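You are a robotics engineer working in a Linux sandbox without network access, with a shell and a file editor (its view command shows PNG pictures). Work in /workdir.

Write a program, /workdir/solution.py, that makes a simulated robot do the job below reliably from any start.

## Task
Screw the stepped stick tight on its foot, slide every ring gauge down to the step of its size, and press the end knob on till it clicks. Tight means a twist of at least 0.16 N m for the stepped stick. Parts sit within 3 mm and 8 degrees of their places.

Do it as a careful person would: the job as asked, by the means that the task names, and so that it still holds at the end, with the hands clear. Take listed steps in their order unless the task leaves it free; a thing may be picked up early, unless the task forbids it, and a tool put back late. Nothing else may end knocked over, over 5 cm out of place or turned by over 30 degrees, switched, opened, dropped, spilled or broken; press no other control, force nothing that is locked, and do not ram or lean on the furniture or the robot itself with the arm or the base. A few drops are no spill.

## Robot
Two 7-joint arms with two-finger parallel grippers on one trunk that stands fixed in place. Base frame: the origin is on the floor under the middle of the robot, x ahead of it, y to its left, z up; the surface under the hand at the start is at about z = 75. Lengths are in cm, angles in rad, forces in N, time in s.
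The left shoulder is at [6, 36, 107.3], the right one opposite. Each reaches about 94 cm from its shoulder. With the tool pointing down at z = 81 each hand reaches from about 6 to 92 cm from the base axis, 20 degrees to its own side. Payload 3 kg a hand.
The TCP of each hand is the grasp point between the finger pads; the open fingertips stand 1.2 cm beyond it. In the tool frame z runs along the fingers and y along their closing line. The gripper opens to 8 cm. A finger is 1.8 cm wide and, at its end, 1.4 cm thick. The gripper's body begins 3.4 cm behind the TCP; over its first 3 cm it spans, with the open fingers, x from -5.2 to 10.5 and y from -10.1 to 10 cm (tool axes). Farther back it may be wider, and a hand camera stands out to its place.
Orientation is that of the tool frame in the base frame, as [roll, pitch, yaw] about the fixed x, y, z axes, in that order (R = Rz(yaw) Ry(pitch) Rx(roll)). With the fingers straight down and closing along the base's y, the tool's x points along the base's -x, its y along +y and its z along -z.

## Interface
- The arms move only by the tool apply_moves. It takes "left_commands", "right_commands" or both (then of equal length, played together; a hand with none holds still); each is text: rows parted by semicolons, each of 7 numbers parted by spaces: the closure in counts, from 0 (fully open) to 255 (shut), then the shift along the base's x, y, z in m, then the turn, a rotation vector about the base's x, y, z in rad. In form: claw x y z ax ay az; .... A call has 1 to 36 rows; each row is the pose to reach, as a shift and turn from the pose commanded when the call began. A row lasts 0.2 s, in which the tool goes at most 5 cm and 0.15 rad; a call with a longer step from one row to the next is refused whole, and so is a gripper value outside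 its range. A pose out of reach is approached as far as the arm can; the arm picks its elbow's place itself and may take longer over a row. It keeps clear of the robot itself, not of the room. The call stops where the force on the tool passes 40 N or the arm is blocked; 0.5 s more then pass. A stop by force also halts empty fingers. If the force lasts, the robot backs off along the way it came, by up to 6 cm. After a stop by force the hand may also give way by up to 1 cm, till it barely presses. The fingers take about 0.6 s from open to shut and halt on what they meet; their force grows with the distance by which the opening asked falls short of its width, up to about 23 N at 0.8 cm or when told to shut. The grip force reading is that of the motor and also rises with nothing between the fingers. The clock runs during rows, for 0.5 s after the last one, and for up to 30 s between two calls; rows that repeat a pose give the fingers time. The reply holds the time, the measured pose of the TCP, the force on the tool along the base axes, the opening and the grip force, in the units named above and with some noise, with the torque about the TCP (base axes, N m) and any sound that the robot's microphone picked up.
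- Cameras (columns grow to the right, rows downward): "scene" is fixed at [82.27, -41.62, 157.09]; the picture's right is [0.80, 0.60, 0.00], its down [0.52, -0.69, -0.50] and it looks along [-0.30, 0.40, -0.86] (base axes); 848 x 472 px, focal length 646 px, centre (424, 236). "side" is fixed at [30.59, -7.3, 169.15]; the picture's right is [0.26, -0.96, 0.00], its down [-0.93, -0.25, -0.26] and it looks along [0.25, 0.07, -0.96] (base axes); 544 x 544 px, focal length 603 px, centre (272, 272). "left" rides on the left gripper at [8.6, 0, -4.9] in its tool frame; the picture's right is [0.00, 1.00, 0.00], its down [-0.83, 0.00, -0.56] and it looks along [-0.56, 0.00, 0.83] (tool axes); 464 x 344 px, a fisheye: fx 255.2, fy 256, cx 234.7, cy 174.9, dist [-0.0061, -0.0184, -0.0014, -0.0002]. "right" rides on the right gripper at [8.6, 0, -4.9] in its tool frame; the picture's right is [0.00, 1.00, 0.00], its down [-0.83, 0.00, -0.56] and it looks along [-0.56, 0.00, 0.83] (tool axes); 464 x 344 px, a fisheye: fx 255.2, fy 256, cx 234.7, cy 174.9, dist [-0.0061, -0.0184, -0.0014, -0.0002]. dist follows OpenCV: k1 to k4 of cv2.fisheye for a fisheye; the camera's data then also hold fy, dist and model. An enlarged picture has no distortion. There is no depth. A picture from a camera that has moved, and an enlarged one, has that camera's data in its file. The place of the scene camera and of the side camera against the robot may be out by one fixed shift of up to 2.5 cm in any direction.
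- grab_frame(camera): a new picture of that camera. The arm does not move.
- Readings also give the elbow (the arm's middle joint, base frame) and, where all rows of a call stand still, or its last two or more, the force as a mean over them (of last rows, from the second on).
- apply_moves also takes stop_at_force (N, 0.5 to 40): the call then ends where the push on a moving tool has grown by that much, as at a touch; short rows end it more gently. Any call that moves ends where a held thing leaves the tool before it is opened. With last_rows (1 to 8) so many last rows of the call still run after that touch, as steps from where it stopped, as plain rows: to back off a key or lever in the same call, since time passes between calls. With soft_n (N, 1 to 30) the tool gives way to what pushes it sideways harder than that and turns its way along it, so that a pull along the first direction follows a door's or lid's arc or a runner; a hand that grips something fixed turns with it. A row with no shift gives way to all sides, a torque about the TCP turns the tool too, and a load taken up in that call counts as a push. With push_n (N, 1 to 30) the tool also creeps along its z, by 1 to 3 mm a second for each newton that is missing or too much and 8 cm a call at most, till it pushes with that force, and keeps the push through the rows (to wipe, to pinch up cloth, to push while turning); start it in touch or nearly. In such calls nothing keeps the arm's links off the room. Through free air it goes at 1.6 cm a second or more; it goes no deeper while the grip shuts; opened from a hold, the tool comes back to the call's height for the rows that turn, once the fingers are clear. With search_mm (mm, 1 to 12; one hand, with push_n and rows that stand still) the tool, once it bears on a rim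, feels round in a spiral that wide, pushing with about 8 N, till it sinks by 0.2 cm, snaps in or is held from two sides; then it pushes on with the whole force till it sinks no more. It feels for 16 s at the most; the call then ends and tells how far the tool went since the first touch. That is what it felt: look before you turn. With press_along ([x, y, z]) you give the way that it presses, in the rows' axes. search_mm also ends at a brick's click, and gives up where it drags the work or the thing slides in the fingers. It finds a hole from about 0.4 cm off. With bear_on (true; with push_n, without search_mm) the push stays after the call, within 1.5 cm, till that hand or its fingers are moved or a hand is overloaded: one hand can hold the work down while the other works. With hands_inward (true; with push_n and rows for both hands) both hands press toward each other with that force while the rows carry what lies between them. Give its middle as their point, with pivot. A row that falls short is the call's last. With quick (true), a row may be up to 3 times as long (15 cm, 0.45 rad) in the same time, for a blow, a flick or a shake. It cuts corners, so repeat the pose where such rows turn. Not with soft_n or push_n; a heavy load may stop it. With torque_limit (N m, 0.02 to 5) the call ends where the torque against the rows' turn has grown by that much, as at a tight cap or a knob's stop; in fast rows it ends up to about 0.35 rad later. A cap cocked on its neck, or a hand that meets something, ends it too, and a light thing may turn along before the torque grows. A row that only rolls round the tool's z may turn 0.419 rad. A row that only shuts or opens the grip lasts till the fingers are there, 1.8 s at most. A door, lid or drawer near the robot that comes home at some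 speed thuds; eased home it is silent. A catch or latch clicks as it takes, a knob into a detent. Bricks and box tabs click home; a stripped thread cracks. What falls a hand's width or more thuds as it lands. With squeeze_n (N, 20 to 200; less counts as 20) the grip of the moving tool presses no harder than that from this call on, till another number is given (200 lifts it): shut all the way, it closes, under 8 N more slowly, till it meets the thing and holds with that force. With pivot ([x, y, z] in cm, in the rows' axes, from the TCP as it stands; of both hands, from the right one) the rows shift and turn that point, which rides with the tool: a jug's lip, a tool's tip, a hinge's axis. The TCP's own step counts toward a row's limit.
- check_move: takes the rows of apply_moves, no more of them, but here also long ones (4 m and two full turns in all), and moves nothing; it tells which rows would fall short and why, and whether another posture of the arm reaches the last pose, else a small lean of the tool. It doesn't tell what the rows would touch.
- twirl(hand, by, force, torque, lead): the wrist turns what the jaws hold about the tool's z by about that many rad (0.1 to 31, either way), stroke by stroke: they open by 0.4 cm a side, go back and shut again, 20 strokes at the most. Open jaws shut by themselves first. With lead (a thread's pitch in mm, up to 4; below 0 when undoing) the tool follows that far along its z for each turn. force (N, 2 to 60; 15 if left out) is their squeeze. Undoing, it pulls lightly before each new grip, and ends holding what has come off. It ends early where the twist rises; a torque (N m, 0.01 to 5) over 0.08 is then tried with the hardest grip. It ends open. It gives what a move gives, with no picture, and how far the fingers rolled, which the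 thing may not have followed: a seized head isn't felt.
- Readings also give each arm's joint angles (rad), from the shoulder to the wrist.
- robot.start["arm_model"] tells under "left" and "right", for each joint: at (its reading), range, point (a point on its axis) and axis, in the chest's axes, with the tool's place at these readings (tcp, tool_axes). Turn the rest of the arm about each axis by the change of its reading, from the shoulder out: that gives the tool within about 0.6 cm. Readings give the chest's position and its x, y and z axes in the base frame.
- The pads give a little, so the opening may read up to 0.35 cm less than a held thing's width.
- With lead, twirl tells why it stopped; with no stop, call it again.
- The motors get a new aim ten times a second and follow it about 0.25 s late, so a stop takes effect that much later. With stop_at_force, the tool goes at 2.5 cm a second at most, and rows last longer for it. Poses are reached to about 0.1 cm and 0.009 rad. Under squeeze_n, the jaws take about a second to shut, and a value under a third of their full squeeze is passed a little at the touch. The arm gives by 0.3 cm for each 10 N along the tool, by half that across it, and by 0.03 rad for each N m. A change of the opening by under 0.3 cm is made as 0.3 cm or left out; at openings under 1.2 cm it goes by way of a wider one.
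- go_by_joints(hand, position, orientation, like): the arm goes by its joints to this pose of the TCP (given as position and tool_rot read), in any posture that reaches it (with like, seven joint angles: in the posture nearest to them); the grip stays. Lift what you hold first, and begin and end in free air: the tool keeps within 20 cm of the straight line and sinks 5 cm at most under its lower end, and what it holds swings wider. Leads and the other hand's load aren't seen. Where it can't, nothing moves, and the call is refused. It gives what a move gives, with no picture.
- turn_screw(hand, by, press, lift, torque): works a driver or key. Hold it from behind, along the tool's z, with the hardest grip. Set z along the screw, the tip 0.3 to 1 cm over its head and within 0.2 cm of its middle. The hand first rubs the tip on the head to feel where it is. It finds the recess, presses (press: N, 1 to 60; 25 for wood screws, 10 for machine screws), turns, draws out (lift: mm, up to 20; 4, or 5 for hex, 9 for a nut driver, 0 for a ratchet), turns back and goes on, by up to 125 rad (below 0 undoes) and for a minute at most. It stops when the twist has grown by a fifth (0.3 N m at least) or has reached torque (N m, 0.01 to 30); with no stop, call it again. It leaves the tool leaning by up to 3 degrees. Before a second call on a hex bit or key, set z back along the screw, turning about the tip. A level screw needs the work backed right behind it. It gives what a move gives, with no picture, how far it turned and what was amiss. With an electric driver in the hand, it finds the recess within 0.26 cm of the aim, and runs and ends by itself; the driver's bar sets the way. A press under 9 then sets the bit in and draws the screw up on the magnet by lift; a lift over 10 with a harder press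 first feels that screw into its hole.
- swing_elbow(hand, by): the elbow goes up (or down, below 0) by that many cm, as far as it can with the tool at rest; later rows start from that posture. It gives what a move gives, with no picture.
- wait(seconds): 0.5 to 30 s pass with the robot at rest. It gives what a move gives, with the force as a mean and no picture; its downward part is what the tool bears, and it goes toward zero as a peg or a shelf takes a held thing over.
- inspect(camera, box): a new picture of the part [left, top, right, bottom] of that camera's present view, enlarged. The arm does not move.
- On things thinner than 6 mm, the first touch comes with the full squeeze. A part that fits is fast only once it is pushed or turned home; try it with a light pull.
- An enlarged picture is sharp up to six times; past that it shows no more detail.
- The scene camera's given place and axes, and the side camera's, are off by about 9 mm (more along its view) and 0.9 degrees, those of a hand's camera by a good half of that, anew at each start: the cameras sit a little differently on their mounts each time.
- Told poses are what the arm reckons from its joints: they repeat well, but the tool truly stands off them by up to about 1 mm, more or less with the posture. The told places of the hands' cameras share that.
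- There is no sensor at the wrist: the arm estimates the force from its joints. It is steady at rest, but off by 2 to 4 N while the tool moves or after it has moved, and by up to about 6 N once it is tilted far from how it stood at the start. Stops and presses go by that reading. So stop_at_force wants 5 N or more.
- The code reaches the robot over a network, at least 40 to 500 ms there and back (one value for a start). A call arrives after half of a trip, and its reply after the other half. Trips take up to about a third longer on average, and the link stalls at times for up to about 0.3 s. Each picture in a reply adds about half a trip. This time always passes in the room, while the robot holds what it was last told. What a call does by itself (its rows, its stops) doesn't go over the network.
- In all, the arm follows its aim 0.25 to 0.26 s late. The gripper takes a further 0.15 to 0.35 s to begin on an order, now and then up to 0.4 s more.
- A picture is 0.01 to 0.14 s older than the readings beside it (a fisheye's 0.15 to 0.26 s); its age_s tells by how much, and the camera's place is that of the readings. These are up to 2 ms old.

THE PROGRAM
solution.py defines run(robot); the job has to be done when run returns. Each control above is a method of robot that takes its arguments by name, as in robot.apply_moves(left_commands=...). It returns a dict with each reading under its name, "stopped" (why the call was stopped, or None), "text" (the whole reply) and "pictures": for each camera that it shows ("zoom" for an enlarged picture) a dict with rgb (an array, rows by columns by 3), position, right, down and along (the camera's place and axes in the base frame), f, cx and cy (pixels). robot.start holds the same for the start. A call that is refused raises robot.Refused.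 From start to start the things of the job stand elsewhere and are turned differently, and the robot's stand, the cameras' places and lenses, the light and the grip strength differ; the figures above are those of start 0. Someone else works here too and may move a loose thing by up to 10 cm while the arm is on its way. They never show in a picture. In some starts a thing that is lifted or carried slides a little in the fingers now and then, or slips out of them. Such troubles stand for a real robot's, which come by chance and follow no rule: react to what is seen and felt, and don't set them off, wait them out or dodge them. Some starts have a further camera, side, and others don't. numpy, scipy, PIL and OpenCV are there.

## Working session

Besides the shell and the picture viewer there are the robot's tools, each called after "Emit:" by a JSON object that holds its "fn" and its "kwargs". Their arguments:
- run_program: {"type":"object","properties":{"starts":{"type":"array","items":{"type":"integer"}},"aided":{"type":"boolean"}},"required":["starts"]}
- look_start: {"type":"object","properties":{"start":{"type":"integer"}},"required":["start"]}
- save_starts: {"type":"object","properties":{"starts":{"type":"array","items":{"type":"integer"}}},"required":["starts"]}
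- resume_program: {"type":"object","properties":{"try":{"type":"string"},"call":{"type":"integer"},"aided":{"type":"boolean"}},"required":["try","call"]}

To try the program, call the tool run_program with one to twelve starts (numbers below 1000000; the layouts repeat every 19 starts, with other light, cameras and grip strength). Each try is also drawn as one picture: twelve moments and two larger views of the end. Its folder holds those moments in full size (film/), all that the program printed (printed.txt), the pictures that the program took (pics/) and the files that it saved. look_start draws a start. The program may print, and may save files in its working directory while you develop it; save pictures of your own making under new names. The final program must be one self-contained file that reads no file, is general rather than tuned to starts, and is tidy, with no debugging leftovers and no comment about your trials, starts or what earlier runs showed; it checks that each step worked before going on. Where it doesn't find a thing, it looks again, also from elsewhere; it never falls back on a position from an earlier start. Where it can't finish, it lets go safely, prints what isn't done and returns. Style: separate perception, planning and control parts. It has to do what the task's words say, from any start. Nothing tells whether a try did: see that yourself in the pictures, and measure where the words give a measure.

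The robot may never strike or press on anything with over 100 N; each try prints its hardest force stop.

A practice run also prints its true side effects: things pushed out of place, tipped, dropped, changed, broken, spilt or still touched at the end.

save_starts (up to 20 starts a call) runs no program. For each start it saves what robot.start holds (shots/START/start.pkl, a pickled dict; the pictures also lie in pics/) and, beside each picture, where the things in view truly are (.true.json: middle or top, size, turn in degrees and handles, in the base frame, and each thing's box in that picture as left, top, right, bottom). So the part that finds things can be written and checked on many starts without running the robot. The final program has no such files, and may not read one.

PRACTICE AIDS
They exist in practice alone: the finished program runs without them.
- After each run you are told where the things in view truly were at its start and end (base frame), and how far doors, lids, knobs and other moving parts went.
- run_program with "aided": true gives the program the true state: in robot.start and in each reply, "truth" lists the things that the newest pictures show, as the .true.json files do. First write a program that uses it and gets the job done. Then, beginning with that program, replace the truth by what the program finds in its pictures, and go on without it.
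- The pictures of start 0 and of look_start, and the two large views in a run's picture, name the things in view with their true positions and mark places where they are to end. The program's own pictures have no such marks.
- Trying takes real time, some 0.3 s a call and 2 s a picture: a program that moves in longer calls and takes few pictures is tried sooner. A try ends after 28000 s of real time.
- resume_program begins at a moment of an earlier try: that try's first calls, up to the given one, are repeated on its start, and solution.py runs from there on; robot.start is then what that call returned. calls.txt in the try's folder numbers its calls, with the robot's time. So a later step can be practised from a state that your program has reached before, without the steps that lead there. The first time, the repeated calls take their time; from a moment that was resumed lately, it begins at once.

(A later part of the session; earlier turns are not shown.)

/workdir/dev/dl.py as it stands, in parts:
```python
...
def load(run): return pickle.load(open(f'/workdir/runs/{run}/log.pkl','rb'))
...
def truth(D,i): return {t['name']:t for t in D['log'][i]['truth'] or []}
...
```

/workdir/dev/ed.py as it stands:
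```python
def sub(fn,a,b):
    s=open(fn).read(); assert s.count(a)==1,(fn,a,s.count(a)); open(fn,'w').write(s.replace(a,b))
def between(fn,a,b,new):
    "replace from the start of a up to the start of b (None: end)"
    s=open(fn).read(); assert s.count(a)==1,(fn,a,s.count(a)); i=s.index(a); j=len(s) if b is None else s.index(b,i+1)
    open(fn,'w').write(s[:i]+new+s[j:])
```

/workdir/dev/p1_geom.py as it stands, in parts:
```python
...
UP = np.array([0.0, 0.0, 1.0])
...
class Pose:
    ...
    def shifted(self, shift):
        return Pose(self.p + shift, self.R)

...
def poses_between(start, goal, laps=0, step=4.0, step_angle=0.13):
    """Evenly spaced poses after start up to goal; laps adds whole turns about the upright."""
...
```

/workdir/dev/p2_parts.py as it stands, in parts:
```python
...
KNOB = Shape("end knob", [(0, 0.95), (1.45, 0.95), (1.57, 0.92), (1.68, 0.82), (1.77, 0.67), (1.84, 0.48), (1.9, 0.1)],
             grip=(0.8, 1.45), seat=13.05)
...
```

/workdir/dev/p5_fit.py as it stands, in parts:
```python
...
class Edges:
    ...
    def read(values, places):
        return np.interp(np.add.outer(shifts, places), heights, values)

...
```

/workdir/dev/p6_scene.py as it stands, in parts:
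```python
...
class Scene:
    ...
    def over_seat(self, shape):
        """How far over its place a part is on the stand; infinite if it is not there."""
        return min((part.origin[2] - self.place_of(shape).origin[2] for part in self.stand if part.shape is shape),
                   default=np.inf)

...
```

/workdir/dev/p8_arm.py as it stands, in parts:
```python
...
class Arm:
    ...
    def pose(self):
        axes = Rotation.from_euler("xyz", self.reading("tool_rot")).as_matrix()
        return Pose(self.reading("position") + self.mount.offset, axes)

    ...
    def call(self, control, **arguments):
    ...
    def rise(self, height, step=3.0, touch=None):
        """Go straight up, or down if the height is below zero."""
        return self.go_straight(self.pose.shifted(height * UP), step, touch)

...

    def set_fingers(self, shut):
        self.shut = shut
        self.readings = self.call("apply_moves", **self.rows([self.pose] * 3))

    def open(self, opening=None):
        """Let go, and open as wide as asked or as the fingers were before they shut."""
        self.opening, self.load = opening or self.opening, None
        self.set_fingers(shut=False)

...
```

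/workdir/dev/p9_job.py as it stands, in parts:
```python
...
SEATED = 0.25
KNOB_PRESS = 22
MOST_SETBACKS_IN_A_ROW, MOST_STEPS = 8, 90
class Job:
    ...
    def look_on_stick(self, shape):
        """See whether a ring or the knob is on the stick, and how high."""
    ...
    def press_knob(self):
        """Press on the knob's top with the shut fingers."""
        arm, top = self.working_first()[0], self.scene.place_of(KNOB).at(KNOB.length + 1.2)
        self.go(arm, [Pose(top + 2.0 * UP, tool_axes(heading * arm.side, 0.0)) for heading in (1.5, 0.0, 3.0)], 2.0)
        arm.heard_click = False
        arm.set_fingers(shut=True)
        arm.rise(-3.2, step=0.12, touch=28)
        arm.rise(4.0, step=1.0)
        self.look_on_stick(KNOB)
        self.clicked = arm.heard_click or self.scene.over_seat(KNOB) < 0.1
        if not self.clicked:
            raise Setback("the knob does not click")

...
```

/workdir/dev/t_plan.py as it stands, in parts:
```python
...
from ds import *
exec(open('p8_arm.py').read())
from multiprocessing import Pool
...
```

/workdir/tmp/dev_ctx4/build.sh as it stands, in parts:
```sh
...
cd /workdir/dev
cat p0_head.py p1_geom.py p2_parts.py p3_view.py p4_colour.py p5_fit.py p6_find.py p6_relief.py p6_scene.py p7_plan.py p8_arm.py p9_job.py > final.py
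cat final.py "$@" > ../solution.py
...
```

View /workdir/runs/054_start133014/film.png

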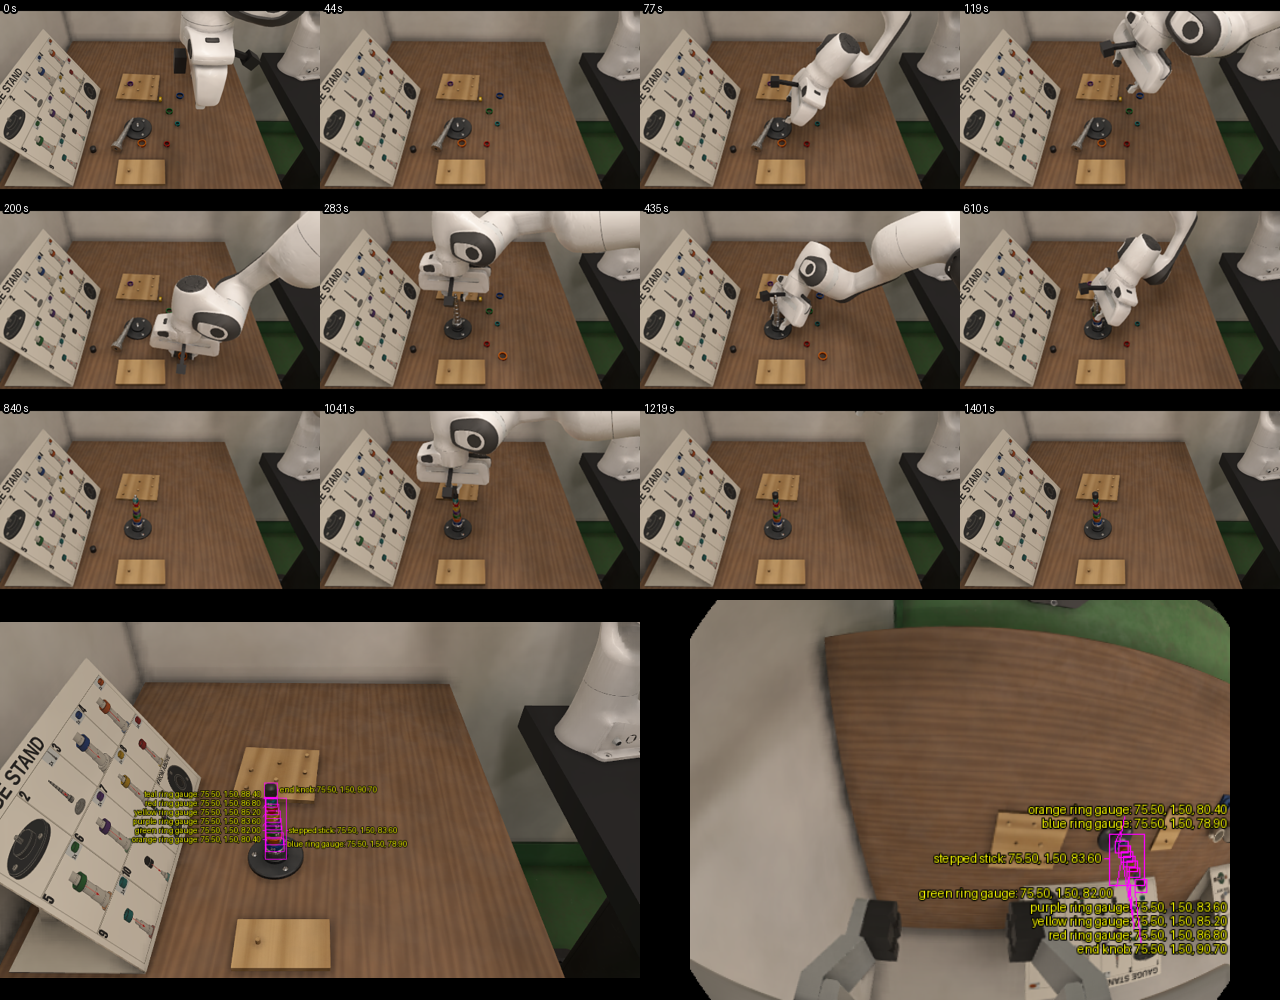

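```bash
cd /workdir/dev; cat > ../solution.py <<'E'
def show(tag, r):
    print(tag, '|'.join(l for l in r['text'].split('\n') if not l.startswith(('right_', 'chest', 'left_elbow', 'left_tool'))))
def run(robot):
    s = robot.start
    print(s['left_position'], s['left_width'], s['left_force'], s['left_joint angles'])
    r = robot.apply_moves(left_commands="255 0 0 0 0 0 0;255 0 0 0 0 0 0", push_n=22, search_mm=5, press_along=[0, 0, -1]); show('feel', r)
    r = robot.wait(seconds=0.5); show('wait', r)
    r = robot.apply_moves(left_commands=";".join(["255 0 0 0 0 0 0"] * 8), push_n=30, press_along=[0, 0, -1]); show('push30', r)
E
cat > j1.py <<'E'
exec(open('dl.py').read())
for run in [r for r in sorted(os.listdir('/workdir/runs')) if r[:3]>='039' and os.path.exists(f'/workdir/runs/{r}/log.pkl')]:
    C=load(run)['calls']
    for i,(n,k,r) in enumerate(C):
        if 'search_mm' in k:
            h='left' if 'left_commands' in k else 'right'; p=C[i-1][2]
            print(run[:3],run[9:].rjust(6),h[0],'z %.2f>%.2f'%(p[h+'_position'][2],r[h+'_position'][2]),'F %.1f>%.1f'%(p[h+'_force'][2],r[h+'_force'][2]),'g%.0f'%r[h+'_grasp_force'],'%.1fs'%(r['t']-p['t']),[l[:60] for l in r['text'].split('\n') if l.startswith(('heard','stopped'))],[l[-75:] for l in r['text'].split('\n') if 'first' in l])
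E
python3 j1.py
```

```text
039     57 l z 92.72>91.25 F 0.4>0.0 g24 4.2s ['heard: snap', 'stopped in row 2 (left hand): it sank and bears again, or is'] ['the left tool went since the first touch: [-0.15, 0.05, -1.03]']
039     60 l z 92.82>91.50 F 1.9>1.5 g43 3.9s ['heard: snap', 'stopped in row 2 (left hand): it sank and bears again, or is'] ['the left tool went since the first touch: [-0.17, 0.05, -0.87]']
039     64 l z 92.27>90.97 F 0.2>2.4 g33 2.9s ['heard: snap', 'stopped in row 2 (left hand): it sank and bears again, or is'] ['the left tool went since the first touch: [-0.06, 0.03, -0.76]']
040     58 l z 92.34>90.98 F 0.5>1.5 g43 3.0s ['heard: snap', 'stopped in row 2 (left hand): it sank and bears again, or is'] ['the left tool went since the first touch: [-0.12, 0.06, -0.79]']
040     62 r z 92.34>91.01 F -0.9>0.6 g27 3.3s ['heard: snap', 'stopped in row 2 (right hand): it sank and bears again, or i'] ['the right tool went since the first touch: [-0.11, -0.01, -0.86]']
040     63 l z 92.47>91.21 F 0.1>2.1 g32 6.7s ['heard: snap', 'stopped in row 2 (left hand): it sank and bears again, or is'] ['the left tool went since the first touch: [-0.06, 0.04, -0.11]']
041 190008 l z 92.35>91.07 F 1.3>2.1 g43 3.0s ['heard: snap', 'stopped in row 2 (left hand): it sank and bears again, or is'] ['the left tool went since the first touch: [-0.07, 0.01, -0.72]']
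041 570010 r z 92.53>91.15 F 0.0>1.7 g33 5.8s ['heard: snap', 'stopped in row 2 (right hand): it sank and bears again, or i'] ['the right tool went since the first touch: [-0.04, -0.05, -0.14]']
041 760011 l z 91.89>90.62 F -0.2>0.8 g25 3.0s ['heard: snap', 'stopped in row 2 (left hand): it sank and bears again, or is'] ['the left tool went since the first touch: [-0.12, -0.02, -0.85]']
042 190013 l z 92.33>91.02 F -0.4>0.6 g32 6.7s ['heard: snap', 'stopped in row 2 (left hand): it sank and bears again, or is'] ['the left tool went since the first touch: [-0.05, 0.04, -0.1]']
042 380014 l z 92.49>91.17 F 3.0>1.8 g34 6.2s ['heard: snap', 'stopped in row 2 (left hand): it sank and bears again, or is'] ['the left tool went since the first touch: [-0.05, 0.06, -0.1]']
042 570015 r z 92.31>91.05 F 2.7>5.8 g31 2.9s ['heard: snap', 'stopped in row 2 (right hand): it sank and bears again, or i'] ['the right tool went since the first touch: [-0.09, -0.02, -0.78]']
043 190016 l z 92.24>90.73 F 0.9>0.5 g31 4.0s ['heard: snap', 'stopped in row 2 (left hand): it sank and bears again, or is'] ['the left tool went since the first touch: [0.01, 0.05, -0.41]']
043 380009 l z 92.37>91.02 F 0.0>2.4 g36 3.1s ['heard: snap', 'stopped in row 2 (left hand): it sank and bears again, or is'] ['the left tool went since the first touch: [-0.11, 0.06, -0.78]']
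043 380017 l z 92.68>91.40 F 0.9>0.7 g44 3.3s ['heard: snap', 'stopped in row 2 (left hand): it sank and bears again, or is'] ['the left tool went since the first touch: [-0.13, 0.06, -0.8]']
043 950012 l z 92.31>90.87 F -0.1>-0.7 g26 3.1s ['heard: snap', 'stopped in row 2 (left hand): it sank and bears again, or is'] ['the left tool went since the first touch: [-0.11, 0.03, -0.88]']
044 570000 l z 92.30>90.98 F 2.3>2.6 g26 3.1s ['heard: snap', 'stopped in row 2 (left hand): it sank and bears again, or is'] ['the left tool went since the first touch: [-0.11, 0.05, -0.8]']
044 570001 l z 92.32>90.53 F -1.0>0.6 g20 7.0s ['heard: snap', 'stopped in row 2 (left hand): it sank and bears again, or is'] ['the left tool went since the first touch: [0.0, 0.02, -0.59]']
044 570002 l z 92.32>90.99 F 0.7>2.0 g38 4.2s ['heard: snap', 'stopped in row 2 (left hand): it sank and bears again, or is'] ['the left tool went since the first touch: [-0.16, 0.08, -0.86]']
044 570003 l z 92.25>90.93 F 0.1>1.3 g43 4.3s ['heard: snap', 'stopped in row 2 (left hand): it sank and bears again, or is'] ['the left tool went since the first touch: [-0.15, 0.11, -0.88]']
045 570004 l z 92.37>90.94 F 0.4>0.8 g24 3.3s ['heard: snap', 'stopped in row 2 (left hand): it sank and bears again, or is'] ['the left tool went since the first touch: [-0.09, 0.07, -0.92]']
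045 570005 r z 92.30>90.96 F 1.7>0.8 g30 6.4s ['heard: snap', 'stopped in row 2 (right hand): it sank and bears again, or i'] ['the right tool went since the first touch: [-0.19, 0.05, -0.9]']
045 570006 l z 92.29>91.04 F 1.7>1.0 g36 6.5s ['heard: snap', 'stopped in row 2 (left hand): it sank and bears again, or is'] ['the left tool went since the first touch: [-0.05, 0.01, -0.1]']
045 570007 r z 92.32>91.11 F -0.1>0.7 g22 6.0s ['heard: snap', 'stopped in row 2 (right hand): it sank and bears again, or i'] ['the right tool went since the first touch: [-0.04, -0.02, -0.11]']
046 570008 l z 92.22>90.92 F -0.5>0.0 g45 5.3s ['heard: snap', 'stopped in row 2 (left hand): it sank and bears again, or is'] ['the left tool went since the first touch: [-0.03, 0.04, -0.09]']
046 760005 l z 92.45>91.08 F 1.7>2.6 g37 3.5s ['heard: snap', 'stopped in row 2 (left hand): it sank and bears again, or is'] ['the left tool went since the first touch: [-0.11, 0.07, -0.78]']
046 760006 l z 92.35>90.99 F 1.0>1.7 g26 3.9s ['heard: snap', 'stopped in row 2 (left hand): it sank and bears again, or is'] ['the left tool went since the first touch: [-0.19, 0.05, -0.87]']
046 760010 r z 92.62>91.18 F -1.4>-0.6 g34 6.5s ['heard: snap', 'stopped in row 2 (right hand): it sank and bears again, or i'] ['the right tool went since the first touch: [-0.05, -0.05, -0.12]']
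047 570011 l z 92.31>91.03 F -1.8>-0.8 g39 3.2s ['heard: snap', 'stopped in row 2 (left hand): it sank and bears again, or is'] ['the left tool went since the first touch: [0.0, 0.04, -0.09]']
047 570013 l z 92.39>90.56 F -0.4>0.4 g25 5.2s ['heard: snap', 'stopped in row 2 (left hand): it sank and bears again, or is'] ['the left tool went since the first touch: [-0.12, 0.09, -1.37]']
047 570014 l z 92.50>91.16 F 0.3>1.7 g29 6.4s ['heard: snap', 'stopped in row 2 (left hand): it sank and bears again, or is'] ['the left tool went since the first touch: [-0.05, -0.01, -0.11]']
049   2108 l z 92.29>91.04 F 0.0>0.7 g33 2.8s ['heard: snap', 'stopped in row 2 (left hand): it sank and bears again, or is'] ['the left tool went since the first touch: [-0.09, 0.05, -0.78]']
049   2200 r z 92.28>90.99 F 0.9>0.7 g38 6.0s ['heard: snap', 'stopped in row 2 (right hand): it sank and bears again, or i'] ['the right tool went since the first touch: [-0.22, -0.12, -0.87]']
049   2276 r z 92.45>91.06 F -0.4>1.3 g37 3.3s ['heard: snap', 'stopped in row 2 (right hand): it sank and bears again, or i'] ['the right tool went since the first touch: [-0.12, -0.08, -0.8]']
049 570018 l z 92.31>91.04 F -0.4>1.6 g32 3.2s ['heard: snap', 'stopped in row 2 (left hand): it sank and bears again, or is'] ['the left tool went since the first touch: [-0.12, 0.05, -0.8]']
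050   2108 l z 92.28>91.03 F -0.8>0.5 g33 6.2s ['heard: snap', 'stopped in row 2 (left hand): it sank and bears again, or is'] ['the left tool went since the first touch: [-0.05, 0.03, -0.1]']
050 570018 l z 92.39>91.06 F 1.3>1.7 g32 3.1s ['heard: snap', 'stopped in row 2 (left hand): it sank and bears again, or is'] ['the left tool went since the first touch: [-0.11, 0.07, -0.81]']
```

Emit:
{"fn": "resume_program", "kwargs": {"try": "054_start133014", "call": 385}}

```text
start 133014: the program ran to its end; ended at 883 s after 3 calls; force stops 0; side effects: gauge knob is still touched; picture: runs/055_start133014/film.png
truly, at the start (base frame, cm): blue ring gauge middle [60.0, -15.1, 75.4], turned -137.0 degrees; orange ring gauge middle [73.8, 8.1, 75.4], turned 38.0 degrees; green ring gauge middle [64.4, -6.5, 75.4], turned -60.0 degrees; purple ring gauge middle [80.0, -21.3, 76.4], turned -50.0 degrees; yellow ring gauge middle [67.7, -12.4, 76.0], turned 78.0 degrees; red ring gauge middle [65.7, 8.4, 75.4], turned 36.0 degrees; teal ring gauge middle [61.8, -0.4, 75.4], turned -94.0 degrees; stepped stick middle [79.5, 4.6, 76.7], turned -20.0 degrees; end knob middle [89.0, 10.7, 75.9], turned -109.0 degrees; stick board middle [73.5, 18.5, 76.0], turned -90.0 degrees; gauge board middle [76.4, -20.5, 75.8], turned -94.0 degrees; crucible carriage middle [65.0, 38.0, 75.9], turned -93.0 degrees; crucible middle [74.6, 38.3, 76.8], turned -80.0 degrees; flask cradle middle [65.0, 46.5, 76.3], turned -86.0 degrees; plaster flask middle [74.5, 47.0, 78.3], turned -90.0 degrees
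truly, at the end (base frame, cm): blue ring gauge middle [75.5, 1.5, 78.9], turned 173.0 degrees; orange ring gauge middle [75.5, 1.5, 80.4], turned -2.0 degrees; green ring gauge middle [75.5, 1.5, 82.0], turned -28.0 degrees; purple ring gauge middle [75.5, 1.5, 83.6], turned -24.0 degrees; yellow ring gauge middle [75.5, 1.5, 85.2], turned 90.0 degrees; red ring gauge middle [75.5, 1.5, 86.8], turned 6.0 degrees; teal ring gauge middle [75.5, 1.5, 88.4], turned -69.0 degrees; stepped stick middle [75.5, 1.5, 83.6], turned -27.0 degrees; end knob middle [75.6, 1.4, 90.5], turned -108.0 degrees; stick board middle [73.5, 18.5, 76.0], turned -90.0 degrees; gauge leaflet middle [101.7, 1.8, 88.3], turned -90.0 degrees; gauge board middle [76.4, -20.5, 75.8], turned -94.0 degrees; crucible middle [74.6, 38.3, 76.8], turned -80.0 degrees; crucible carriage middle [65.0, 38.0, 75.9], turned -93.0 degrees
[75.69, 1.5, 92.99] 1.8 [-0.3, 1.2, -0.1] [0.316, 0.684, 0.154, 1.63, -0.394, 0.339, -2.738]
feel t: 879.2|left_position: [75.51, 1.61, 91.27]|left_force: [-3.7, 2.9, 2.3]|left_mean force: [-1.42, 2.97, 6.1]|left_wrist_torque: [-0.07, 0.02, -0.02]|left_width: 1.8|left_grasp_force: 39.6|left_joint angles: [0.325, 0.707, 0.134, 1.648, -0.426, 0.276, -2.705]|left joints allow a turn about the tool's z of: [1.222, -5.76]|the left tool went since the first touch: [-0.18, 0.11, -0.67]|stopped in row 2 (left hand): it sank and bears again, or is held from two sides; the commanded pose is now the measured one
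wait t: 880.5|left_position: [75.51, 1.61, 91.27]|left_force: [-3.4, 2.7, 2.3]|left_mean force: [-3.53, 2.7, 2.23]|left_wrist_torque: [-0.06, 0.04, -0.01]|left_width: 1.8|left_grasp_force: 40.0|left_joint angles: [0.323, 0.707, 0.134, 1.648, -0.426, 0.276, -2.705]
push30 t: 883.0|left_position: [75.49, 1.61, 91.11]|left_force: [-9.0, 7.6, 29.5]|left_mean force: [-7.76, 6.59, 24.05]|left_wrist_torque: [0.0, -0.03, -0.06]|left_width: 1.8|left_grasp_force: 39.8|left_joint angles: [0.333, 0.712, 0.119, 1.655, -0.442, 0.243, -2.684]|left joints allow a turn about the tool's z of: [1.222, -5.76]|heard: snap
```

```bash
cd /workdir/dev; cat > ../solution.py <<'E'
import numpy as np
def show(tag, r):
    print(tag, '|'.join(l for l in r['text'].split('\n') if not l.startswith(('right_', 'chest', 'left_elbow', 'left_tool', 'left_joint', 'left joints','left_wrist','left_grasp'))))
def rows(dz, n, extra=1):
    return ";".join(f"255 0 0 {dz*min(k+1,n)/n/100:.5f} 0 0 0" for k in range(n+extra))
def run(robot):
    s = robot.start
    print(s['left_position'], s['left_tool_rot'], s['left_width'], s['left_force'], s['left_joint angles'])
    r = robot.apply_moves(left_commands=rows(-3.2, 27), stop_at_force=28); show('press', r)
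    r = robot.wait(seconds=0.5); show('wait', r)
    r = robot.apply_moves(left_commands=rows(2.0, 4)); show('up', r)
    r = robot.apply_moves(left_commands=rows(-3.2, 27), stop_at_force=6); show('touch', r)
    r = robot.apply_moves(left_commands=";".join(["255 0 0 0 0 0 0"] * 8), push_n=30, press_along=[0, 0, -1]); show('push30', r)
    r = robot.wait(seconds=0.5); show('wait', r)
    r = robot.apply_moves(left_commands=rows(3.0, 4)); show('up', r)
E
```

```text
(no output)
```

Emit:
{"fn": "resume_program", "kwargs": {"try": "054_start133014", "call": 394}}

```text
start 133014: the program ran to its end; ended at 914 s after 7 calls; force stops 0; side effects: none; picture: runs/056_start133014/film.png
truly, at the start (base frame, cm): blue ring gauge middle [60.0, -15.1, 75.4], turned -137.0 degrees; orange ring gauge middle [73.8, 8.1, 75.4], turned 38.0 degrees; green ring gauge middle [64.4, -6.5, 75.4], turned -60.0 degrees; purple ring gauge middle [80.0, -21.3, 76.4], turned -50.0 degrees; yellow ring gauge middle [67.7, -12.4, 76.0], turned 78.0 degrees; red ring gauge middle [65.7, 8.4, 75.4], turned 36.0 degrees; teal ring gauge middle [61.8, -0.4, 75.4], turned -94.0 degrees; stepped stick middle [79.5, 4.6, 76.7], turned -20.0 degrees; end knob middle [89.0, 10.7, 75.9], turned -109.0 degrees; stick board middle [73.5, 18.5, 76.0], turned -90.0 degrees; gauge board middle [76.4, -20.5, 75.8], turned -94.0 degrees; crucible carriage middle [65.0, 38.0, 75.9], turned -93.0 degrees; crucible middle [74.6, 38.3, 76.8], turned -80.0 degrees; flask cradle middle [65.0, 46.5, 76.3], turned -86.0 degrees; plaster flask middle [74.5, 47.0, 78.3], turned -90.0 degrees
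truly, at the end (base frame, cm): blue ring gauge middle [75.5, 1.5, 78.9], turned 173.0 degrees; orange ring gauge middle [75.5, 1.5, 80.4], turned -2.0 degrees; green ring gauge middle [75.5, 1.5, 82.0], turned -28.0 degrees; purple ring gauge middle [75.5, 1.5, 83.6], turned -24.0 degrees; yellow ring gauge middle [75.5, 1.5, 85.2], turned 90.0 degrees; red ring gauge middle [75.5, 1.5, 86.8], turned 6.0 degrees; teal ring gauge middle [75.5, 1.5, 88.4], turned -69.0 degrees; stepped stick middle [75.5, 1.5, 83.6], turned -27.0 degrees; end knob middle [75.5, 1.5, 90.6], turned -110.0 degrees; stick board middle [73.5, 18.5, 76.0], turned -90.0 degrees; gauge leaflet middle [101.7, 1.8, 88.3], turned -90.0 degrees; gauge board middle [76.4, -20.5, 75.8], turned -94.0 degrees; crucible middle [74.6, 38.3, 76.8], turned -80.0 degrees; crucible carriage middle [65.0, 38.0, 75.9], turned -93.0 degrees
[75.42, 1.63, 94.72] [-3.141, 0.002, 1.503] 0.0 [0.5, 2.1, 0.2] [0.466, 0.888, -0.012, 1.031, 0.01, 1.22, -1.183]
press t: 902.3|left_position: [75.48, 1.58, 92.69]|left_force: [-0.8, 3.1, 16.1]|left_width: 0.0|heard: snap
wait t: 903.6|left_position: [75.52, 1.59, 92.69]|left_force: [0.4, 3.1, 16.3]|left_mean force: [-0.15, 2.95, 16.36]|left_width: 0.0
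up t: 905.4|left_position: [75.37, 1.59, 93.55]|left_force: [1.3, 0.7, 0.0]|left_width: 0.0
touch t: 908.7|left_position: [75.4, 1.6, 92.7]|left_force: [2.0, 0.3, -0.3]|left_width: 0.0|stopped in row 12 (left hand): the force on the tool changed by as much as was asked; the commanded pose now lies on the row's line, as far along as the tool got
push30 t: 911.1|left_position: [75.46, 1.57, 92.7]|left_force: [-9.3, 7.1, 29.6]|left_mean force: [-7.81, 5.65, 23.95]|left_width: 0.0
wait t: 912.4|left_position: [75.51, 1.57, 92.7]|left_force: [-7.8, 6.3, 29.5]|left_mean force: [-8.17, 6.35, 29.49]|left_width: 0.0
up t: 914.2|left_position: [75.36, 1.59, 93.66]|left_force: [-0.1, 0.9, 0.1]|left_width: 0.0
```

```bash
cd /workdir/dev; cat > ../solution.py <<'E'
import numpy as np
def show(tag, r):
    k=[t for t in r.get('truth') or [] if t['name']=='end knob']
    print(tag, '|'.join(l for l in r['text'].split('\n') if l.startswith(('left_position','left_force','left_width','heard','stopped'))), [(t['centre'],t.get('tilt')) for t in k])
def rows(dz, n, extra=1, c=255):
    return ";".join(f"{c} 0 0 {dz*min(k+1,n)/n/100:.5f} 0 0 0" for k in range(n+extra))
def run(robot):
    def look(tag): show(tag, robot.grab_frame(camera='scene'))
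    look('before')
    show('press', robot.apply_moves(left_commands=rows(-3.2, 27), stop_at_force=28)); look('pressed')
    show('wait', robot.wait(seconds=0.5))
    show('open', robot.apply_moves(left_commands=rows(0, 2, c=128))); look('opened')
    show('up', robot.apply_moves(left_commands=rows(5.4, 3, c=128))); look('up')
    show('shut', robot.apply_moves(left_commands=rows(0, 2)))
    show('press', robot.apply_moves(left_commands=rows(-5.4, 30), stop_at_force=28)); look('pressed')
    show('up', robot.apply_moves(left_commands=rows(5.4, 6))); look('up')
E
sed -n '471,660p' ../runs/054_start133014/calls.txt | awk '{printf "%s:%s:%s ", $1,$2,substr($4,1,2)}' | cut -c1-2600
```

```text
471:1051.6:in 472:1052.1:ch 473:1056.9:ap 474:1058.9:ap 475:1059.2:in 476:1059.7:in 477:1060.2:in 478:1060.7:in 479:1061.2:in 480:1063.6:ap 481:1064.0:ch 482:1070.7:ap 483:1072.9:ap 484:1074.4:go 485:1074.7:ch 486:1081.4:ap 487:1083.6:ap 488:1085.4:ap 489:1085.7:in 490:1086.2:in 491:1086.6:in 492:1087.1:in 493:1087.6:in 494:1090.1:ap 495:1093.3:ch 496:1098.3:ap 497:1100.1:ap 498:1106.5:ap 499:1107.8:wa 500:1110.7:ap 501:1112.3:ap 502:1112.7:ch 503:1115.3:ap 504:1116.7:ap 505:1117.0:in 506:1117.5:ch 507:1123.1:ap 508:1125.0:ap 509:1125.3:in 510:1125.8:in 511:1126.3:in 512:1126.7:in 513:1127.2:in 514:1129.4:ap 515:1129.9:ch 516:1136.5:ap 517:1138.8:ap 518:1139.1:ch 519:1145.7:ap 520:1147.9:ap 521:1149.9:ap 522:1150.2:in 523:1150.7:in 524:1151.1:in 525:1151.6:in 526:1152.1:in 527:1154.5:ap 528:1157.6:ch 529:1162.8:ap 530:1164.6:ap 531:1171.0:ap 532:1172.4:wa 533:1174.8:ap 534:1176.5:ap 535:1176.8:ch 536:1180.4:ap 537:1181.8:ap 538:1182.2:in 539:1182.8:ch 540:1189.4:ap 541:1191.2:ap 542:1191.5:in 543:1192.0:in 544:1192.5:in 545:1193.0:in 546:1193.4:in 547:1195.6:ap 548:1196.1:ch 549:1202.7:ap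 550:1204.8:ap 551:1206.0:go 552:1206.3:ch 553:1213.0:ap 554:1215.2:ap 555:1217.0:ap 556:1217.3:in 557:1217.8:in 558:1218.3:in 559:1218.7:in 560:1219.1:in 561:1221.7:ap 562:1224.9:ch 563:1229.9:ap 564:1231.7:ap 565:1238.2:ap 566:1239.5:wa 567:1242.4:ap 568:1244.1:ap 569:1244.4:ch 570:1249.2:ap 571:1250.7:ap 572:1251.1:in 573:1251.6:ch 574:1258.1:ap 575:1260.3:ap 576:1262.0:ap 577:1262.4:in 578:1262.8:in 579:1263.3:in 580:1263.8:in 581:1264.2:in 582:1266.5:ap 583:1267.0:ch 584:1273.6:ap 585:1275.8:ap 586:1276.1:ch 587:1282.7:ap 588:1284.9:ap 589:1286.7:ap 590:1287.0:in 591:1287.5:in 592:1287.9:in 593:1288.4:in 594:1288.8:in 595:1291.0:ap 596:1294.3:ch 597:1299.3:ap 598:1301.4:ap 599:1307.8:ap 600:1309.7:ap 601:1310.1:ch 602:1314.9:ap 603:1316.9:ap 604:1317.2:in 605:1318.7:wa 606:1320.1:ap 607:1321.3:ap 608:1321.7:ch 609:1327.5:ap 610:1328.9:ap 611:1329.2:in 612:1329.6:ch 613:1334.0:ap 614:1335.9:ap 615:1336.2:in 616:1336.7:in 617:1337.2:in 618:1337.6:in 619:1338.1:in 620:1340.5:ap 621:1341.0:ch 622:1347.7:ap 623:1350.0:ap 624:1350.3:ch 625:1356.9:ap 626:1359.1:ap 627:1360.9:ap 628:1361.3:in 629:1361.8:in 630:1362.3:in 631:1362.8:in 632:1363.2:in 633:1365.5:ap 634:1368.6:ch 635:1373.8:ap 636:1375.6:ap 637:1382.0:ap 638:1383.3:wa 639:1386.1:ap 640:1387.7:ap 641:1389.0:wa 642:1390.4:ap 643:1391.7:ap 644:1392.0:ch 645:1396.8:ap 646:1398.7:go 647:1400.7:ap 
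```

Emit:
{"fn": "resume_program", "kwargs": {"try": "054_start133014", "call": 394, "aided": true}}

```text
start 133014: the program ran to its end; ended at 922 s after 13 calls; force stops 0; side effects: none; picture: runs/057_start133014/film.png
truly, at the start (base frame, cm): blue ring gauge middle [60.0, -15.1, 75.4], turned -137.0 degrees; orange ring gauge middle [73.8, 8.1, 75.4], turned 38.0 degrees; green ring gauge middle [64.4, -6.5, 75.4], turned -60.0 degrees; purple ring gauge middle [80.0, -21.3, 76.4], turned -50.0 degrees; yellow ring gauge middle [67.7, -12.4, 76.0], turned 78.0 degrees; red ring gauge middle [65.7, 8.4, 75.4], turned 36.0 degrees; teal ring gauge middle [61.8, -0.4, 75.4], turned -94.0 degrees; stepped stick middle [79.5, 4.6, 76.7], turned -20.0 degrees; end knob middle [89.0, 10.7, 75.9], turned -109.0 degrees; stick board middle [73.5, 18.5, 76.0], turned -90.0 degrees; gauge board middle [76.4, -20.5, 75.8], turned -94.0 degrees; crucible carriage middle [65.0, 38.0, 75.9], turned -93.0 degrees; crucible middle [74.6, 38.3, 76.8], turned -80.0 degrees; flask cradle middle [65.0, 46.5, 76.3], turned -86.0 degrees; plaster flask middle [74.5, 47.0, 78.3], turned -90.0 degrees
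truly, at the end (base frame, cm): blue ring gauge middle [75.5, 1.5, 78.9], turned 173.0 degrees; orange ring gauge middle [75.5, 1.5, 80.4], turned -2.0 degrees; green ring gauge middle [75.5, 1.5, 82.0], turned -28.0 degrees; purple ring gauge middle [75.5, 1.5, 83.6], turned -24.0 degrees; yellow ring gauge middle [75.5, 1.5, 85.2], turned 90.0 degrees; red ring gauge middle [75.5, 1.5, 86.8], turned 6.0 degrees; teal ring gauge middle [75.5, 1.5, 88.4], turned -69.0 degrees; stepped stick middle [75.5, 1.5, 83.6], turned -27.0 degrees; end knob middle [75.5, 1.5, 90.6], turned -110.0 degrees; stick board middle [73.5, 18.5, 76.0], turned -90.0 degrees; gauge leaflet middle [101.7, 1.8, 88.3], turned -90.0 degrees; gauge board middle [76.4, -20.5, 75.8], turned -94.0 degrees; crucible middle [74.6, 38.3, 76.8], turned -80.0 degrees; crucible carriage middle [65.0, 38.0, 75.9], turned -93.0 degrees
before  [([75.5, 1.5, 90.7], 0)]
press left_position: [75.48, 1.59, 92.69]|left_force: [-2.0, 2.9, 16.3]|left_width: 0.0|heard: snap [([75.5, 1.5, 90.6], 0)]
pressed  [([75.5, 1.5, 90.6], 0)]
wait left_position: [75.53, 1.58, 92.69]|left_force: [-0.5, 1.9, 15.7]|left_width: 0.0 [([75.5, 1.5, 90.6], 0)]
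open left_position: [75.52, 1.59, 92.7]|left_force: [0.4, 0.4, 0.0]|left_width: 4.0 [([75.5, 1.5, 90.6], 0)]
opened  [([75.5, 1.5, 90.6], 0)]
up left_position: [75.4, 1.59, 96.93]|left_force: [0.3, 0.8, -0.6]|left_width: 4.0 [([75.5, 1.5, 90.6], 0)]
up  [([75.5, 1.5, 90.6], 0)]
shut left_position: [75.38, 1.62, 97.01]|left_force: [0.5, 0.7, -0.8]|left_width: 0.0 [([75.5, 1.5, 90.6], 0)]
press left_position: [75.47, 1.61, 92.71]|left_force: [-1.4, 1.6, 17.5]|left_width: 0.0 [([75.5, 1.5, 90.6], 0)]
pressed  [([75.5, 1.5, 90.6], 0)]
up left_position: [75.4, 1.63, 97.0]|left_force: [1.1, 0.6, -2.0]|left_width: 0.0 [([75.5, 1.5, 90.6], 0)]
up  [([75.5, 1.5, 90.6], 0)]
```

```bash
cd /workdir/dev; cat > ../solution.py <<'E'
def run(robot):
    r = robot.grab_frame(camera='scene')
    print([(t['centre'], t.get('tilt')) for t in r['truth'] if t['name'] == 'end knob'], {k: v for k, v in robot.start.items() if k.endswith(('_position', '_force', '_width'))})
E
ls ../runs/054_start133014/pics | tail -70 | tr '\n' ' ' | cut -c1-900
```

```text
577_zoom.json 577_zoom.png 590_zoom.json 590_zoom.png 594_zoom.json 594_zoom.png 595_zoom.json 595_zoom.png 596_zoom.json 596_zoom.png 597_zoom.json 597_zoom.png 598_zoom.json 598_zoom.png 608_zoom.json 608_zoom.png 609_zoom.json 609_zoom.png 610_zoom.json 610_zoom.png 611_zoom.json 611_zoom.png 613_zoom.json 613_zoom.png 625_zoom.json 625_zoom.png 630_zoom.json 630_zoom.png 631_zoom.json 631_zoom.png 632_zoom.json 632_zoom.png 633_zoom.json 633_zoom.png 634_zoom.json 634_zoom.png 644_zoom.json 644_zoom.png 645_zoom.json 645_zoom.png 646_zoom.json 646_zoom.png 647_zoom.json 647_zoom.png 648_zoom.json 648_zoom.png 658_zoom.json 658_zoom.png 665_zoom.json 665_zoom.png 669_zoom.json 669_zoom.png 670_zoom.json 670_zoom.png 671_zoom.json 671_zoom.png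 672_zoom.json 672_zoom.png 673_zoom.json 673_zoom.png 683_zoom.json 683_zoom.png 684_zoom.json 684_zoom.png 685_zoom.json 685_zoom.png 686_zoom.
```

Emit:
{"fn": "resume_program", "kwargs": {"try": "054_start133014", "call": 599, "aided": true}}

```text
start 133014: the program ran to its end; ended at 1308 s after 1 calls; force stops 0; side effects: gauge knob is still touched; picture: runs/058_start133014/film.png
truly, at the start (base frame, cm): blue ring gauge middle [60.0, -15.1, 75.4], turned -137.0 degrees; orange ring gauge middle [73.8, 8.1, 75.4], turned 38.0 degrees; green ring gauge middle [64.4, -6.5, 75.4], turned -60.0 degrees; purple ring gauge middle [80.0, -21.3, 76.4], turned -50.0 degrees; yellow ring gauge middle [67.7, -12.4, 76.0], turned 78.0 degrees; red ring gauge middle [65.7, 8.4, 75.4], turned 36.0 degrees; teal ring gauge middle [61.8, -0.4, 75.4], turned -94.0 degrees; stepped stick middle [79.5, 4.6, 76.7], turned -20.0 degrees; end knob middle [89.0, 10.7, 75.9], turned -109.0 degrees; stick board middle [73.5, 18.5, 76.0], turned -90.0 degrees; gauge board middle [76.4, -20.5, 75.8], turned -94.0 degrees; crucible carriage middle [65.0, 38.0, 75.9], turned -93.0 degrees; crucible middle [74.6, 38.3, 76.8], turned -80.0 degrees; flask cradle middle [65.0, 46.5, 76.3], turned -86.0 degrees; plaster flask middle [74.5, 47.0, 78.3], turned -90.0 degrees
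truly, at the end (base frame, cm): blue ring gauge middle [75.5, 1.5, 78.9], turned 173.0 degrees; orange ring gauge middle [75.5, 1.5, 80.4], turned -2.0 degrees; green ring gauge middle [75.5, 1.5, 82.0], turned -28.0 degrees; purple ring gauge middle [75.5, 1.5, 83.6], turned -24.0 degrees; yellow ring gauge middle [75.5, 1.5, 85.2], turned 90.0 degrees; red ring gauge middle [75.5, 1.5, 86.8], turned 6.0 degrees; teal ring gauge middle [75.5, 1.5, 88.4], turned -69.0 degrees; stepped stick middle [75.5, 1.5, 83.6], turned -27.0 degrees; end knob middle [75.5, 1.5, 90.7], turned -109.0 degrees; stick board middle [73.5, 18.5, 76.0], turned -90.0 degrees; gauge leaflet middle [101.7, 1.8, 88.3], turned -90.0 degrees; gauge board middle [76.4, -20.5, 75.8], turned -94.0 degrees; crucible middle [74.6, 38.3, 76.8], turned -80.0 degrees; crucible carriage middle [65.0, 38.0, 75.9], turned -93.0 degrees
[([75.5, 1.5, 90.7], 0)] {'left_position': [75.52, 1.54, 92.81], 'left_force': [-5.4, 3.8, 18.2], 'left_width': 0.0, 'left_grasp_force': 30.7, 'right_position': [42.05, -36.11, 118.05], 'right_force': [-0.1, -0.6, 0.1], 'right_width': 4.0, 'right_grasp_force': 0.1}
```

Emit:
{"fn": "resume_program", "kwargs": {"try": "054_start133014", "call": 395, "aided": true}}

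```text
start 133014: the program ran to its end; ended at 903 s after 1 calls; force stops 0; side effects: gauge knob is still touched; picture: runs/059_start133014/film.png
truly, at the start (base frame, cm): blue ring gauge middle [60.0, -15.1, 75.4], turned -137.0 degrees; orange ring gauge middle [73.8, 8.1, 75.4], turned 38.0 degrees; green ring gauge middle [64.4, -6.5, 75.4], turned -60.0 degrees; purple ring gauge middle [80.0, -21.3, 76.4], turned -50.0 degrees; yellow ring gauge middle [67.7, -12.4, 76.0], turned 78.0 degrees; red ring gauge middle [65.7, 8.4, 75.4], turned 36.0 degrees; teal ring gauge middle [61.8, -0.4, 75.4], turned -94.0 degrees; stepped stick middle [79.5, 4.6, 76.7], turned -20.0 degrees; end knob middle [89.0, 10.7, 75.9], turned -109.0 degrees; stick board middle [73.5, 18.5, 76.0], turned -90.0 degrees; gauge board middle [76.4, -20.5, 75.8], turned -94.0 degrees; crucible carriage middle [65.0, 38.0, 75.9], turned -93.0 degrees; crucible middle [74.6, 38.3, 76.8], turned -80.0 degrees; flask cradle middle [65.0, 46.5, 76.3], turned -86.0 degrees; plaster flask middle [74.5, 47.0, 78.3], turned -90.0 degrees
truly, at the end (base frame, cm): blue ring gauge middle [75.5, 1.5, 78.9], turned 173.0 degrees; orange ring gauge middle [75.5, 1.5, 80.4], turned -2.0 degrees; green ring gauge middle [75.5, 1.5, 82.0], turned -28.0 degrees; purple ring gauge middle [75.5, 1.5, 83.6], turned -24.0 degrees; yellow ring gauge middle [75.5, 1.5, 85.2], turned 90.0 degrees; red ring gauge middle [75.5, 1.5, 86.8], turned 6.0 degrees; teal ring gauge middle [75.5, 1.5, 88.4], turned -69.0 degrees; stepped stick middle [75.5, 1.5, 83.6], turned -27.0 degrees; end knob middle [75.5, 1.5, 90.7], turned -111.0 degrees; stick board middle [73.5, 18.5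, 76.0], turned -90.0 degrees; gauge leaflet middle [101.7, 1.8, 88.3], turned -90.0 degrees; gauge board middle [76.4, -20.5, 75.8], turned -94.0 degrees; crucible middle [74.6, 38.3, 76.8], turned -80.0 degrees; crucible carriage middle [65.0, 38.0, 75.9], turned -93.0 degrees
[([75.5, 1.5, 90.7], 0)] {'left_position': [75.5, 1.63, 92.81], 'left_force': [-2.2, 3.0, 17.9], 'left_width': 0.0, 'left_grasp_force': 30.6, 'right_position': [41.98, -36.13, 117.99], 'right_force': [0.0, -0.8, 0.3], 'right_width': 4.03, 'right_grasp_force': 0.1}
```

Emit:
{"fn": "resume_program", "kwargs": {"try": "054_start133014", "call": 398, "aided": true}}

```text
start 133014: the program ran to its end; ended at 908 s after 1 calls; force stops 0; side effects: none; picture: runs/060_start133014/film.png
truly, at the start (base frame, cm): blue ring gauge middle [60.0, -15.1, 75.4], turned -137.0 degrees; orange ring gauge middle [73.8, 8.1, 75.4], turned 38.0 degrees; green ring gauge middle [64.4, -6.5, 75.4], turned -60.0 degrees; purple ring gauge middle [80.0, -21.3, 76.4], turned -50.0 degrees; yellow ring gauge middle [67.7, -12.4, 76.0], turned 78.0 degrees; red ring gauge middle [65.7, 8.4, 75.4], turned 36.0 degrees; teal ring gauge middle [61.8, -0.4, 75.4], turned -94.0 degrees; stepped stick middle [79.5, 4.6, 76.7], turned -20.0 degrees; end knob middle [89.0, 10.7, 75.9], turned -109.0 degrees; stick board middle [73.5, 18.5, 76.0], turned -90.0 degrees; gauge board middle [76.4, -20.5, 75.8], turned -94.0 degrees; crucible carriage middle [65.0, 38.0, 75.9], turned -93.0 degrees; crucible middle [74.6, 38.3, 76.8], turned -80.0 degrees; flask cradle middle [65.0, 46.5, 76.3], turned -86.0 degrees; plaster flask middle [74.5, 47.0, 78.3], turned -90.0 degrees
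truly, at the end (base frame, cm): blue ring gauge middle [75.5, 1.5, 78.9], turned 173.0 degrees; orange ring gauge middle [75.5, 1.5, 80.4], turned -2.0 degrees; green ring gauge middle [75.5, 1.5, 82.0], turned -28.0 degrees; purple ring gauge middle [75.5, 1.5, 83.6], turned -24.0 degrees; yellow ring gauge middle [75.5, 1.5, 85.2], turned 90.0 degrees; red ring gauge middle [75.5, 1.5, 86.8], turned 6.0 degrees; teal ring gauge middle [75.5, 1.5, 88.4], turned -69.0 degrees; stepped stick middle [75.5, 1.5, 83.6], turned -27.0 degrees; end knob middle [75.5, 1.5, 90.7], turned -110.0 degrees; stick board middle [73.5, 18.5, 76.0], turned -90.0 degrees; gauge leaflet middle [101.7, 1.8, 88.3], turned -90.0 degrees; gauge board middle [76.4, -20.5, 75.8], turned -94.0 degrees; crucible middle [74.6, 38.3, 76.8], turned -80.0 degrees; crucible carriage middle [65.0, 38.0, 75.9], turned -93.0 degrees
[([75.5, 1.5, 90.7], 0)] {'left_position': [75.41, 1.65, 95.75], 'left_force': [2.0, -0.1, -0.5], 'left_width': 4.0, 'left_grasp_force': 0.1, 'right_position': [42.03, -36.13, 117.97], 'right_force': [0.5, -1.1, -0.1], 'right_width': 4.03, 'right_grasp_force': 0.1}
```

```bash
cd /workdir/dev; python3 - <<'E'
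from ed import *
sub('p8_arm.py','''    def set_fingers(self, shut):
''','''    def press_down(self, force):
        """From a touch, push straight down with a force, and come up again. The arm springs back on that way."""
        self.readings = self.call("apply_moves", **self.rows([self.pose] * 10), push_n=force, press_along=[0, 0, -1])
        way_up = poses_between(self.pose, self.pose.shifted(7.0 * UP), step=1.0)
        self.readings = self.call("apply_moves", **self.rows(way_up + way_up[-1:]))

    def set_fingers(self, shut):
''')
sub('p9_job.py','''        arm.rise(-3.2, step=0.12, touch=28)
        arm.rise(4.0, step=1.0)
        self.look_on_stick(KNOB)
        self.clicked = arm.heard_click or self.scene.over_seat(KNOB) < 0.1
        if not self.clicked:
''','''        arm.rise(-2.8, step=0.12, touch=6)
        arm.press_down(HARDEST_PRESS)
        self.clicked = arm.heard_click
        on_stick = self.look_on_stick(KNOB)
        self.clicked = on_stick and (self.clicked or self.scene.over_seat(KNOB) < 0.05)
        if not self.clicked:
''')
sub('p9_job.py','KNOB_PRESS = 22','KNOB_PRESS, HARDEST_PRESS = 22, 30')
E
cat > j2.py <<'E'
exec(open('dl.py').read())
rows=[]
for run in [r for r in sorted(os.listdir('/workdir/runs')) if r[:3]>='039' and os.path.exists(f'/workdir/runs/{r}/log.pkl')]:
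    D=load(run); L=D['log']; C=[c for c in D['calls'] if 't' in c[2]]
    idx=[i for i,p in enumerate(L) if p['tag']=='tighten_collar']
    if not idx: continue
    def yaw(i):
        t=truth(D,i).get('stepped stick'); return None if t is None else [t[k] for k in t if 'turn' in k or 'yaw' in k][0]
    T=[]
    for i,(n,k,r) in enumerate(C[1:-2],1):
        for h in('left','right'):
            c=k.get(h+'_commands',''); prev=C[i-1][2]
            if n=='apply_moves' and c.startswith('255') and 4.8<prev[h+'_width']<5.2 and prev[h+'_position'][2]<79.5 and r[h+'_width']<3.8:
                e,o=C[i+1][2],C[i+2][2]; T.append('%.2f/g%.0f'%(e[h+'_wrist_torque'][2]-o[h+'_wrist_torque'][2],e[h+'_grasp_force']))
    last=[yaw(i) for i in range(len(L)) if yaw(i) is not None][-1:]
    rows.append((int(run.split('start')[1])%19,run,[yaw(i) for i in idx],last,T))
for r in sorted(rows): print(*r)
E
python3 j2.py
```

```text
0 039_start57 [26.0, 11.0, 7.0] [7.0] ['0.28/g20', '0.27/g24']
0 044_start570000 [24.0, 7.0, 7.0] [7.0] ['0.08/g26', '0.27/g26']
1 040_start58 [17.0, 3.0, 3.0] [3.0] ['0.59/g43', '0.36/g43']
1 044_start570001 [-8.0, -26.0, -28.0] [-28.0] ['0.06/g17', '0.25/g20']
2 039_start59 [164.0, 151.0, 151.0, 151.0, 151.0] [151.0] ['0.48/g38', '0.02/g43', '0.06/g43', '0.14/g44']
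2 044_start570002 [168.0, 151.0, 151.0] [151.0] ['0.41/g38', '0.31/g37']
3 039_start60 [58.0, 44.0, 44.0] [44.0] ['0.52/g42', '0.53/g42']
3 044_start570003 [-15.0, -29.0, -29.0] [-29.0] ['0.14/g43', '0.24/g42']
4 040_start61 [7.0, -10.0, -10.0] [-10.0] ['-0.10/g31', '-0.09/g29']
4 045_start570004 [63.0, 44.0, 44.0] [44.0] ['0.27/g21', '0.29/g24']
5 040_start62 [1.0, -20.0, -20.0] [-20.0] ['0.27/g27', '0.41/g27']
5 045_start570005 [-8.0, -8.0, -8.0, -26.0, -26.0] [-26.0] ['-0.13/g30', '-0.11/g30']
5 046_start760005 [-8.0, -21.0, -21.0] [-21.0] ['0.46/g37', '0.68/g34']
6 040_start63 [-54.0, -73.0, -73.0] [-73.0] ['0.21/g28', '0.24/g32']
6 045_start570006 [-4.0, -21.0, -21.0] [-21.0] ['0.37/g35', '0.34/g34']
6 046_start760006 [-12.0, -29.0, -29.0] [-29.0] ['0.22/g26', '0.25/g25']
7 039_start64 [60.0, 42.0, 42.0] [42.0] ['0.38/g33', '0.43/g33']
7 045_start570007 [10.0, -9.0, -9.0] [-9.0] ['0.32/g23', '0.32/g22']
8 041_start190008 [-47.0, -67.0, -67.0, -67.0] [-67.0] ['0.41/g40', '0.33/g43', '0.41/g43']
8 046_start570008 [-54.0, -67.0, -67.0] [-67.0] ['0.48/g41', '0.57/g45']
9 041_start380009 [167.0, 152.0, 152.0] [152.0] ['0.34/g33', '0.30/g37']
9 043_start380009 [166.0, 151.0, 151.0] [151.0] ['0.05/g34', '0.22/g37']
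10 041_start570010 [-14.0, -32.0, -32.0] [-32.0] ['0.34/g29', '0.35/g33']
10 046_start760010 [-8.0, -31.0, -31.0] [-31.0] ['0.29/g34', '0.51/g34']
11 041_start760011 [7.0, -11.0, -11.0, -11.0, -11.0] [-11.0] ['0.46/g25', '0.46/g25', '0.37/g24', '0.46/g25']
11 047_start570011 [1.0, -12.0, -12.0, -12.0] [-12.0] ['0.60/g37', '0.52/g38', '0.65/g39']
12 042_start950012 [-150.0, -169.0, -169.0] [-169.0] ['0.29/g25', '0.26/g26']
12 043_start950012 [-152.0, -170.0, -170.0] [-170.0] ['0.25/g26', '0.29/g25']
13 042_start190013 [-30.0, -45.0, -45.0] [-45.0] ['0.49/g32', '0.44/g32']
13 047_start570013 [-27.0, -47.0, -47.0] [-47.0] ['0.31/g24', '-0.08/g23']
14 042_start380014 [-14.0, -28.0, -28.0] [-28.0] ['0.48/g34', '0.57/g34']
14 047_start570014 [-8.0, -29.0, -29.0] [-29.0] ['0.38/g28', '0.33/g28']
15 042_start570015 [153.0, 134.0, 134.0] [134.0] ['0.11/g28', '0.20/g29']
15 049_start2200 [151.0, 134.0, 134.0] [134.0] ['0.29/g38', '0.27/g38']
15 049_start2276 [-174.0, 169.0, 169.0] [169.0] ['-0.11/g37', '-0.22/g37']
16 043_start190016 [9.0, -11.0, -11.0] [-11.0] ['0.42/g31', '0.35/g30']
17 043_start380017 [146.0, 133.0, 133.0] [133.0] ['-0.07/g45', '0.01/g43']
18 049_start2108 [29.0, 13.0, 13.0] [13.0] ['0.52/g33', '0.48/g33']
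18 049_start570018 [-167.0, 177.0, 175.0] [175.0] ['0.09/g27', '0.20/g31']
18 050_start2108 [-169.0, 175.0, 175.0] [175.0] ['0.33/g29', '0.34/g33']
18 050_start570018 [-167.0, 176.0, 176.0] [176.0] ['0.38/g32', '0.28/g32']
```

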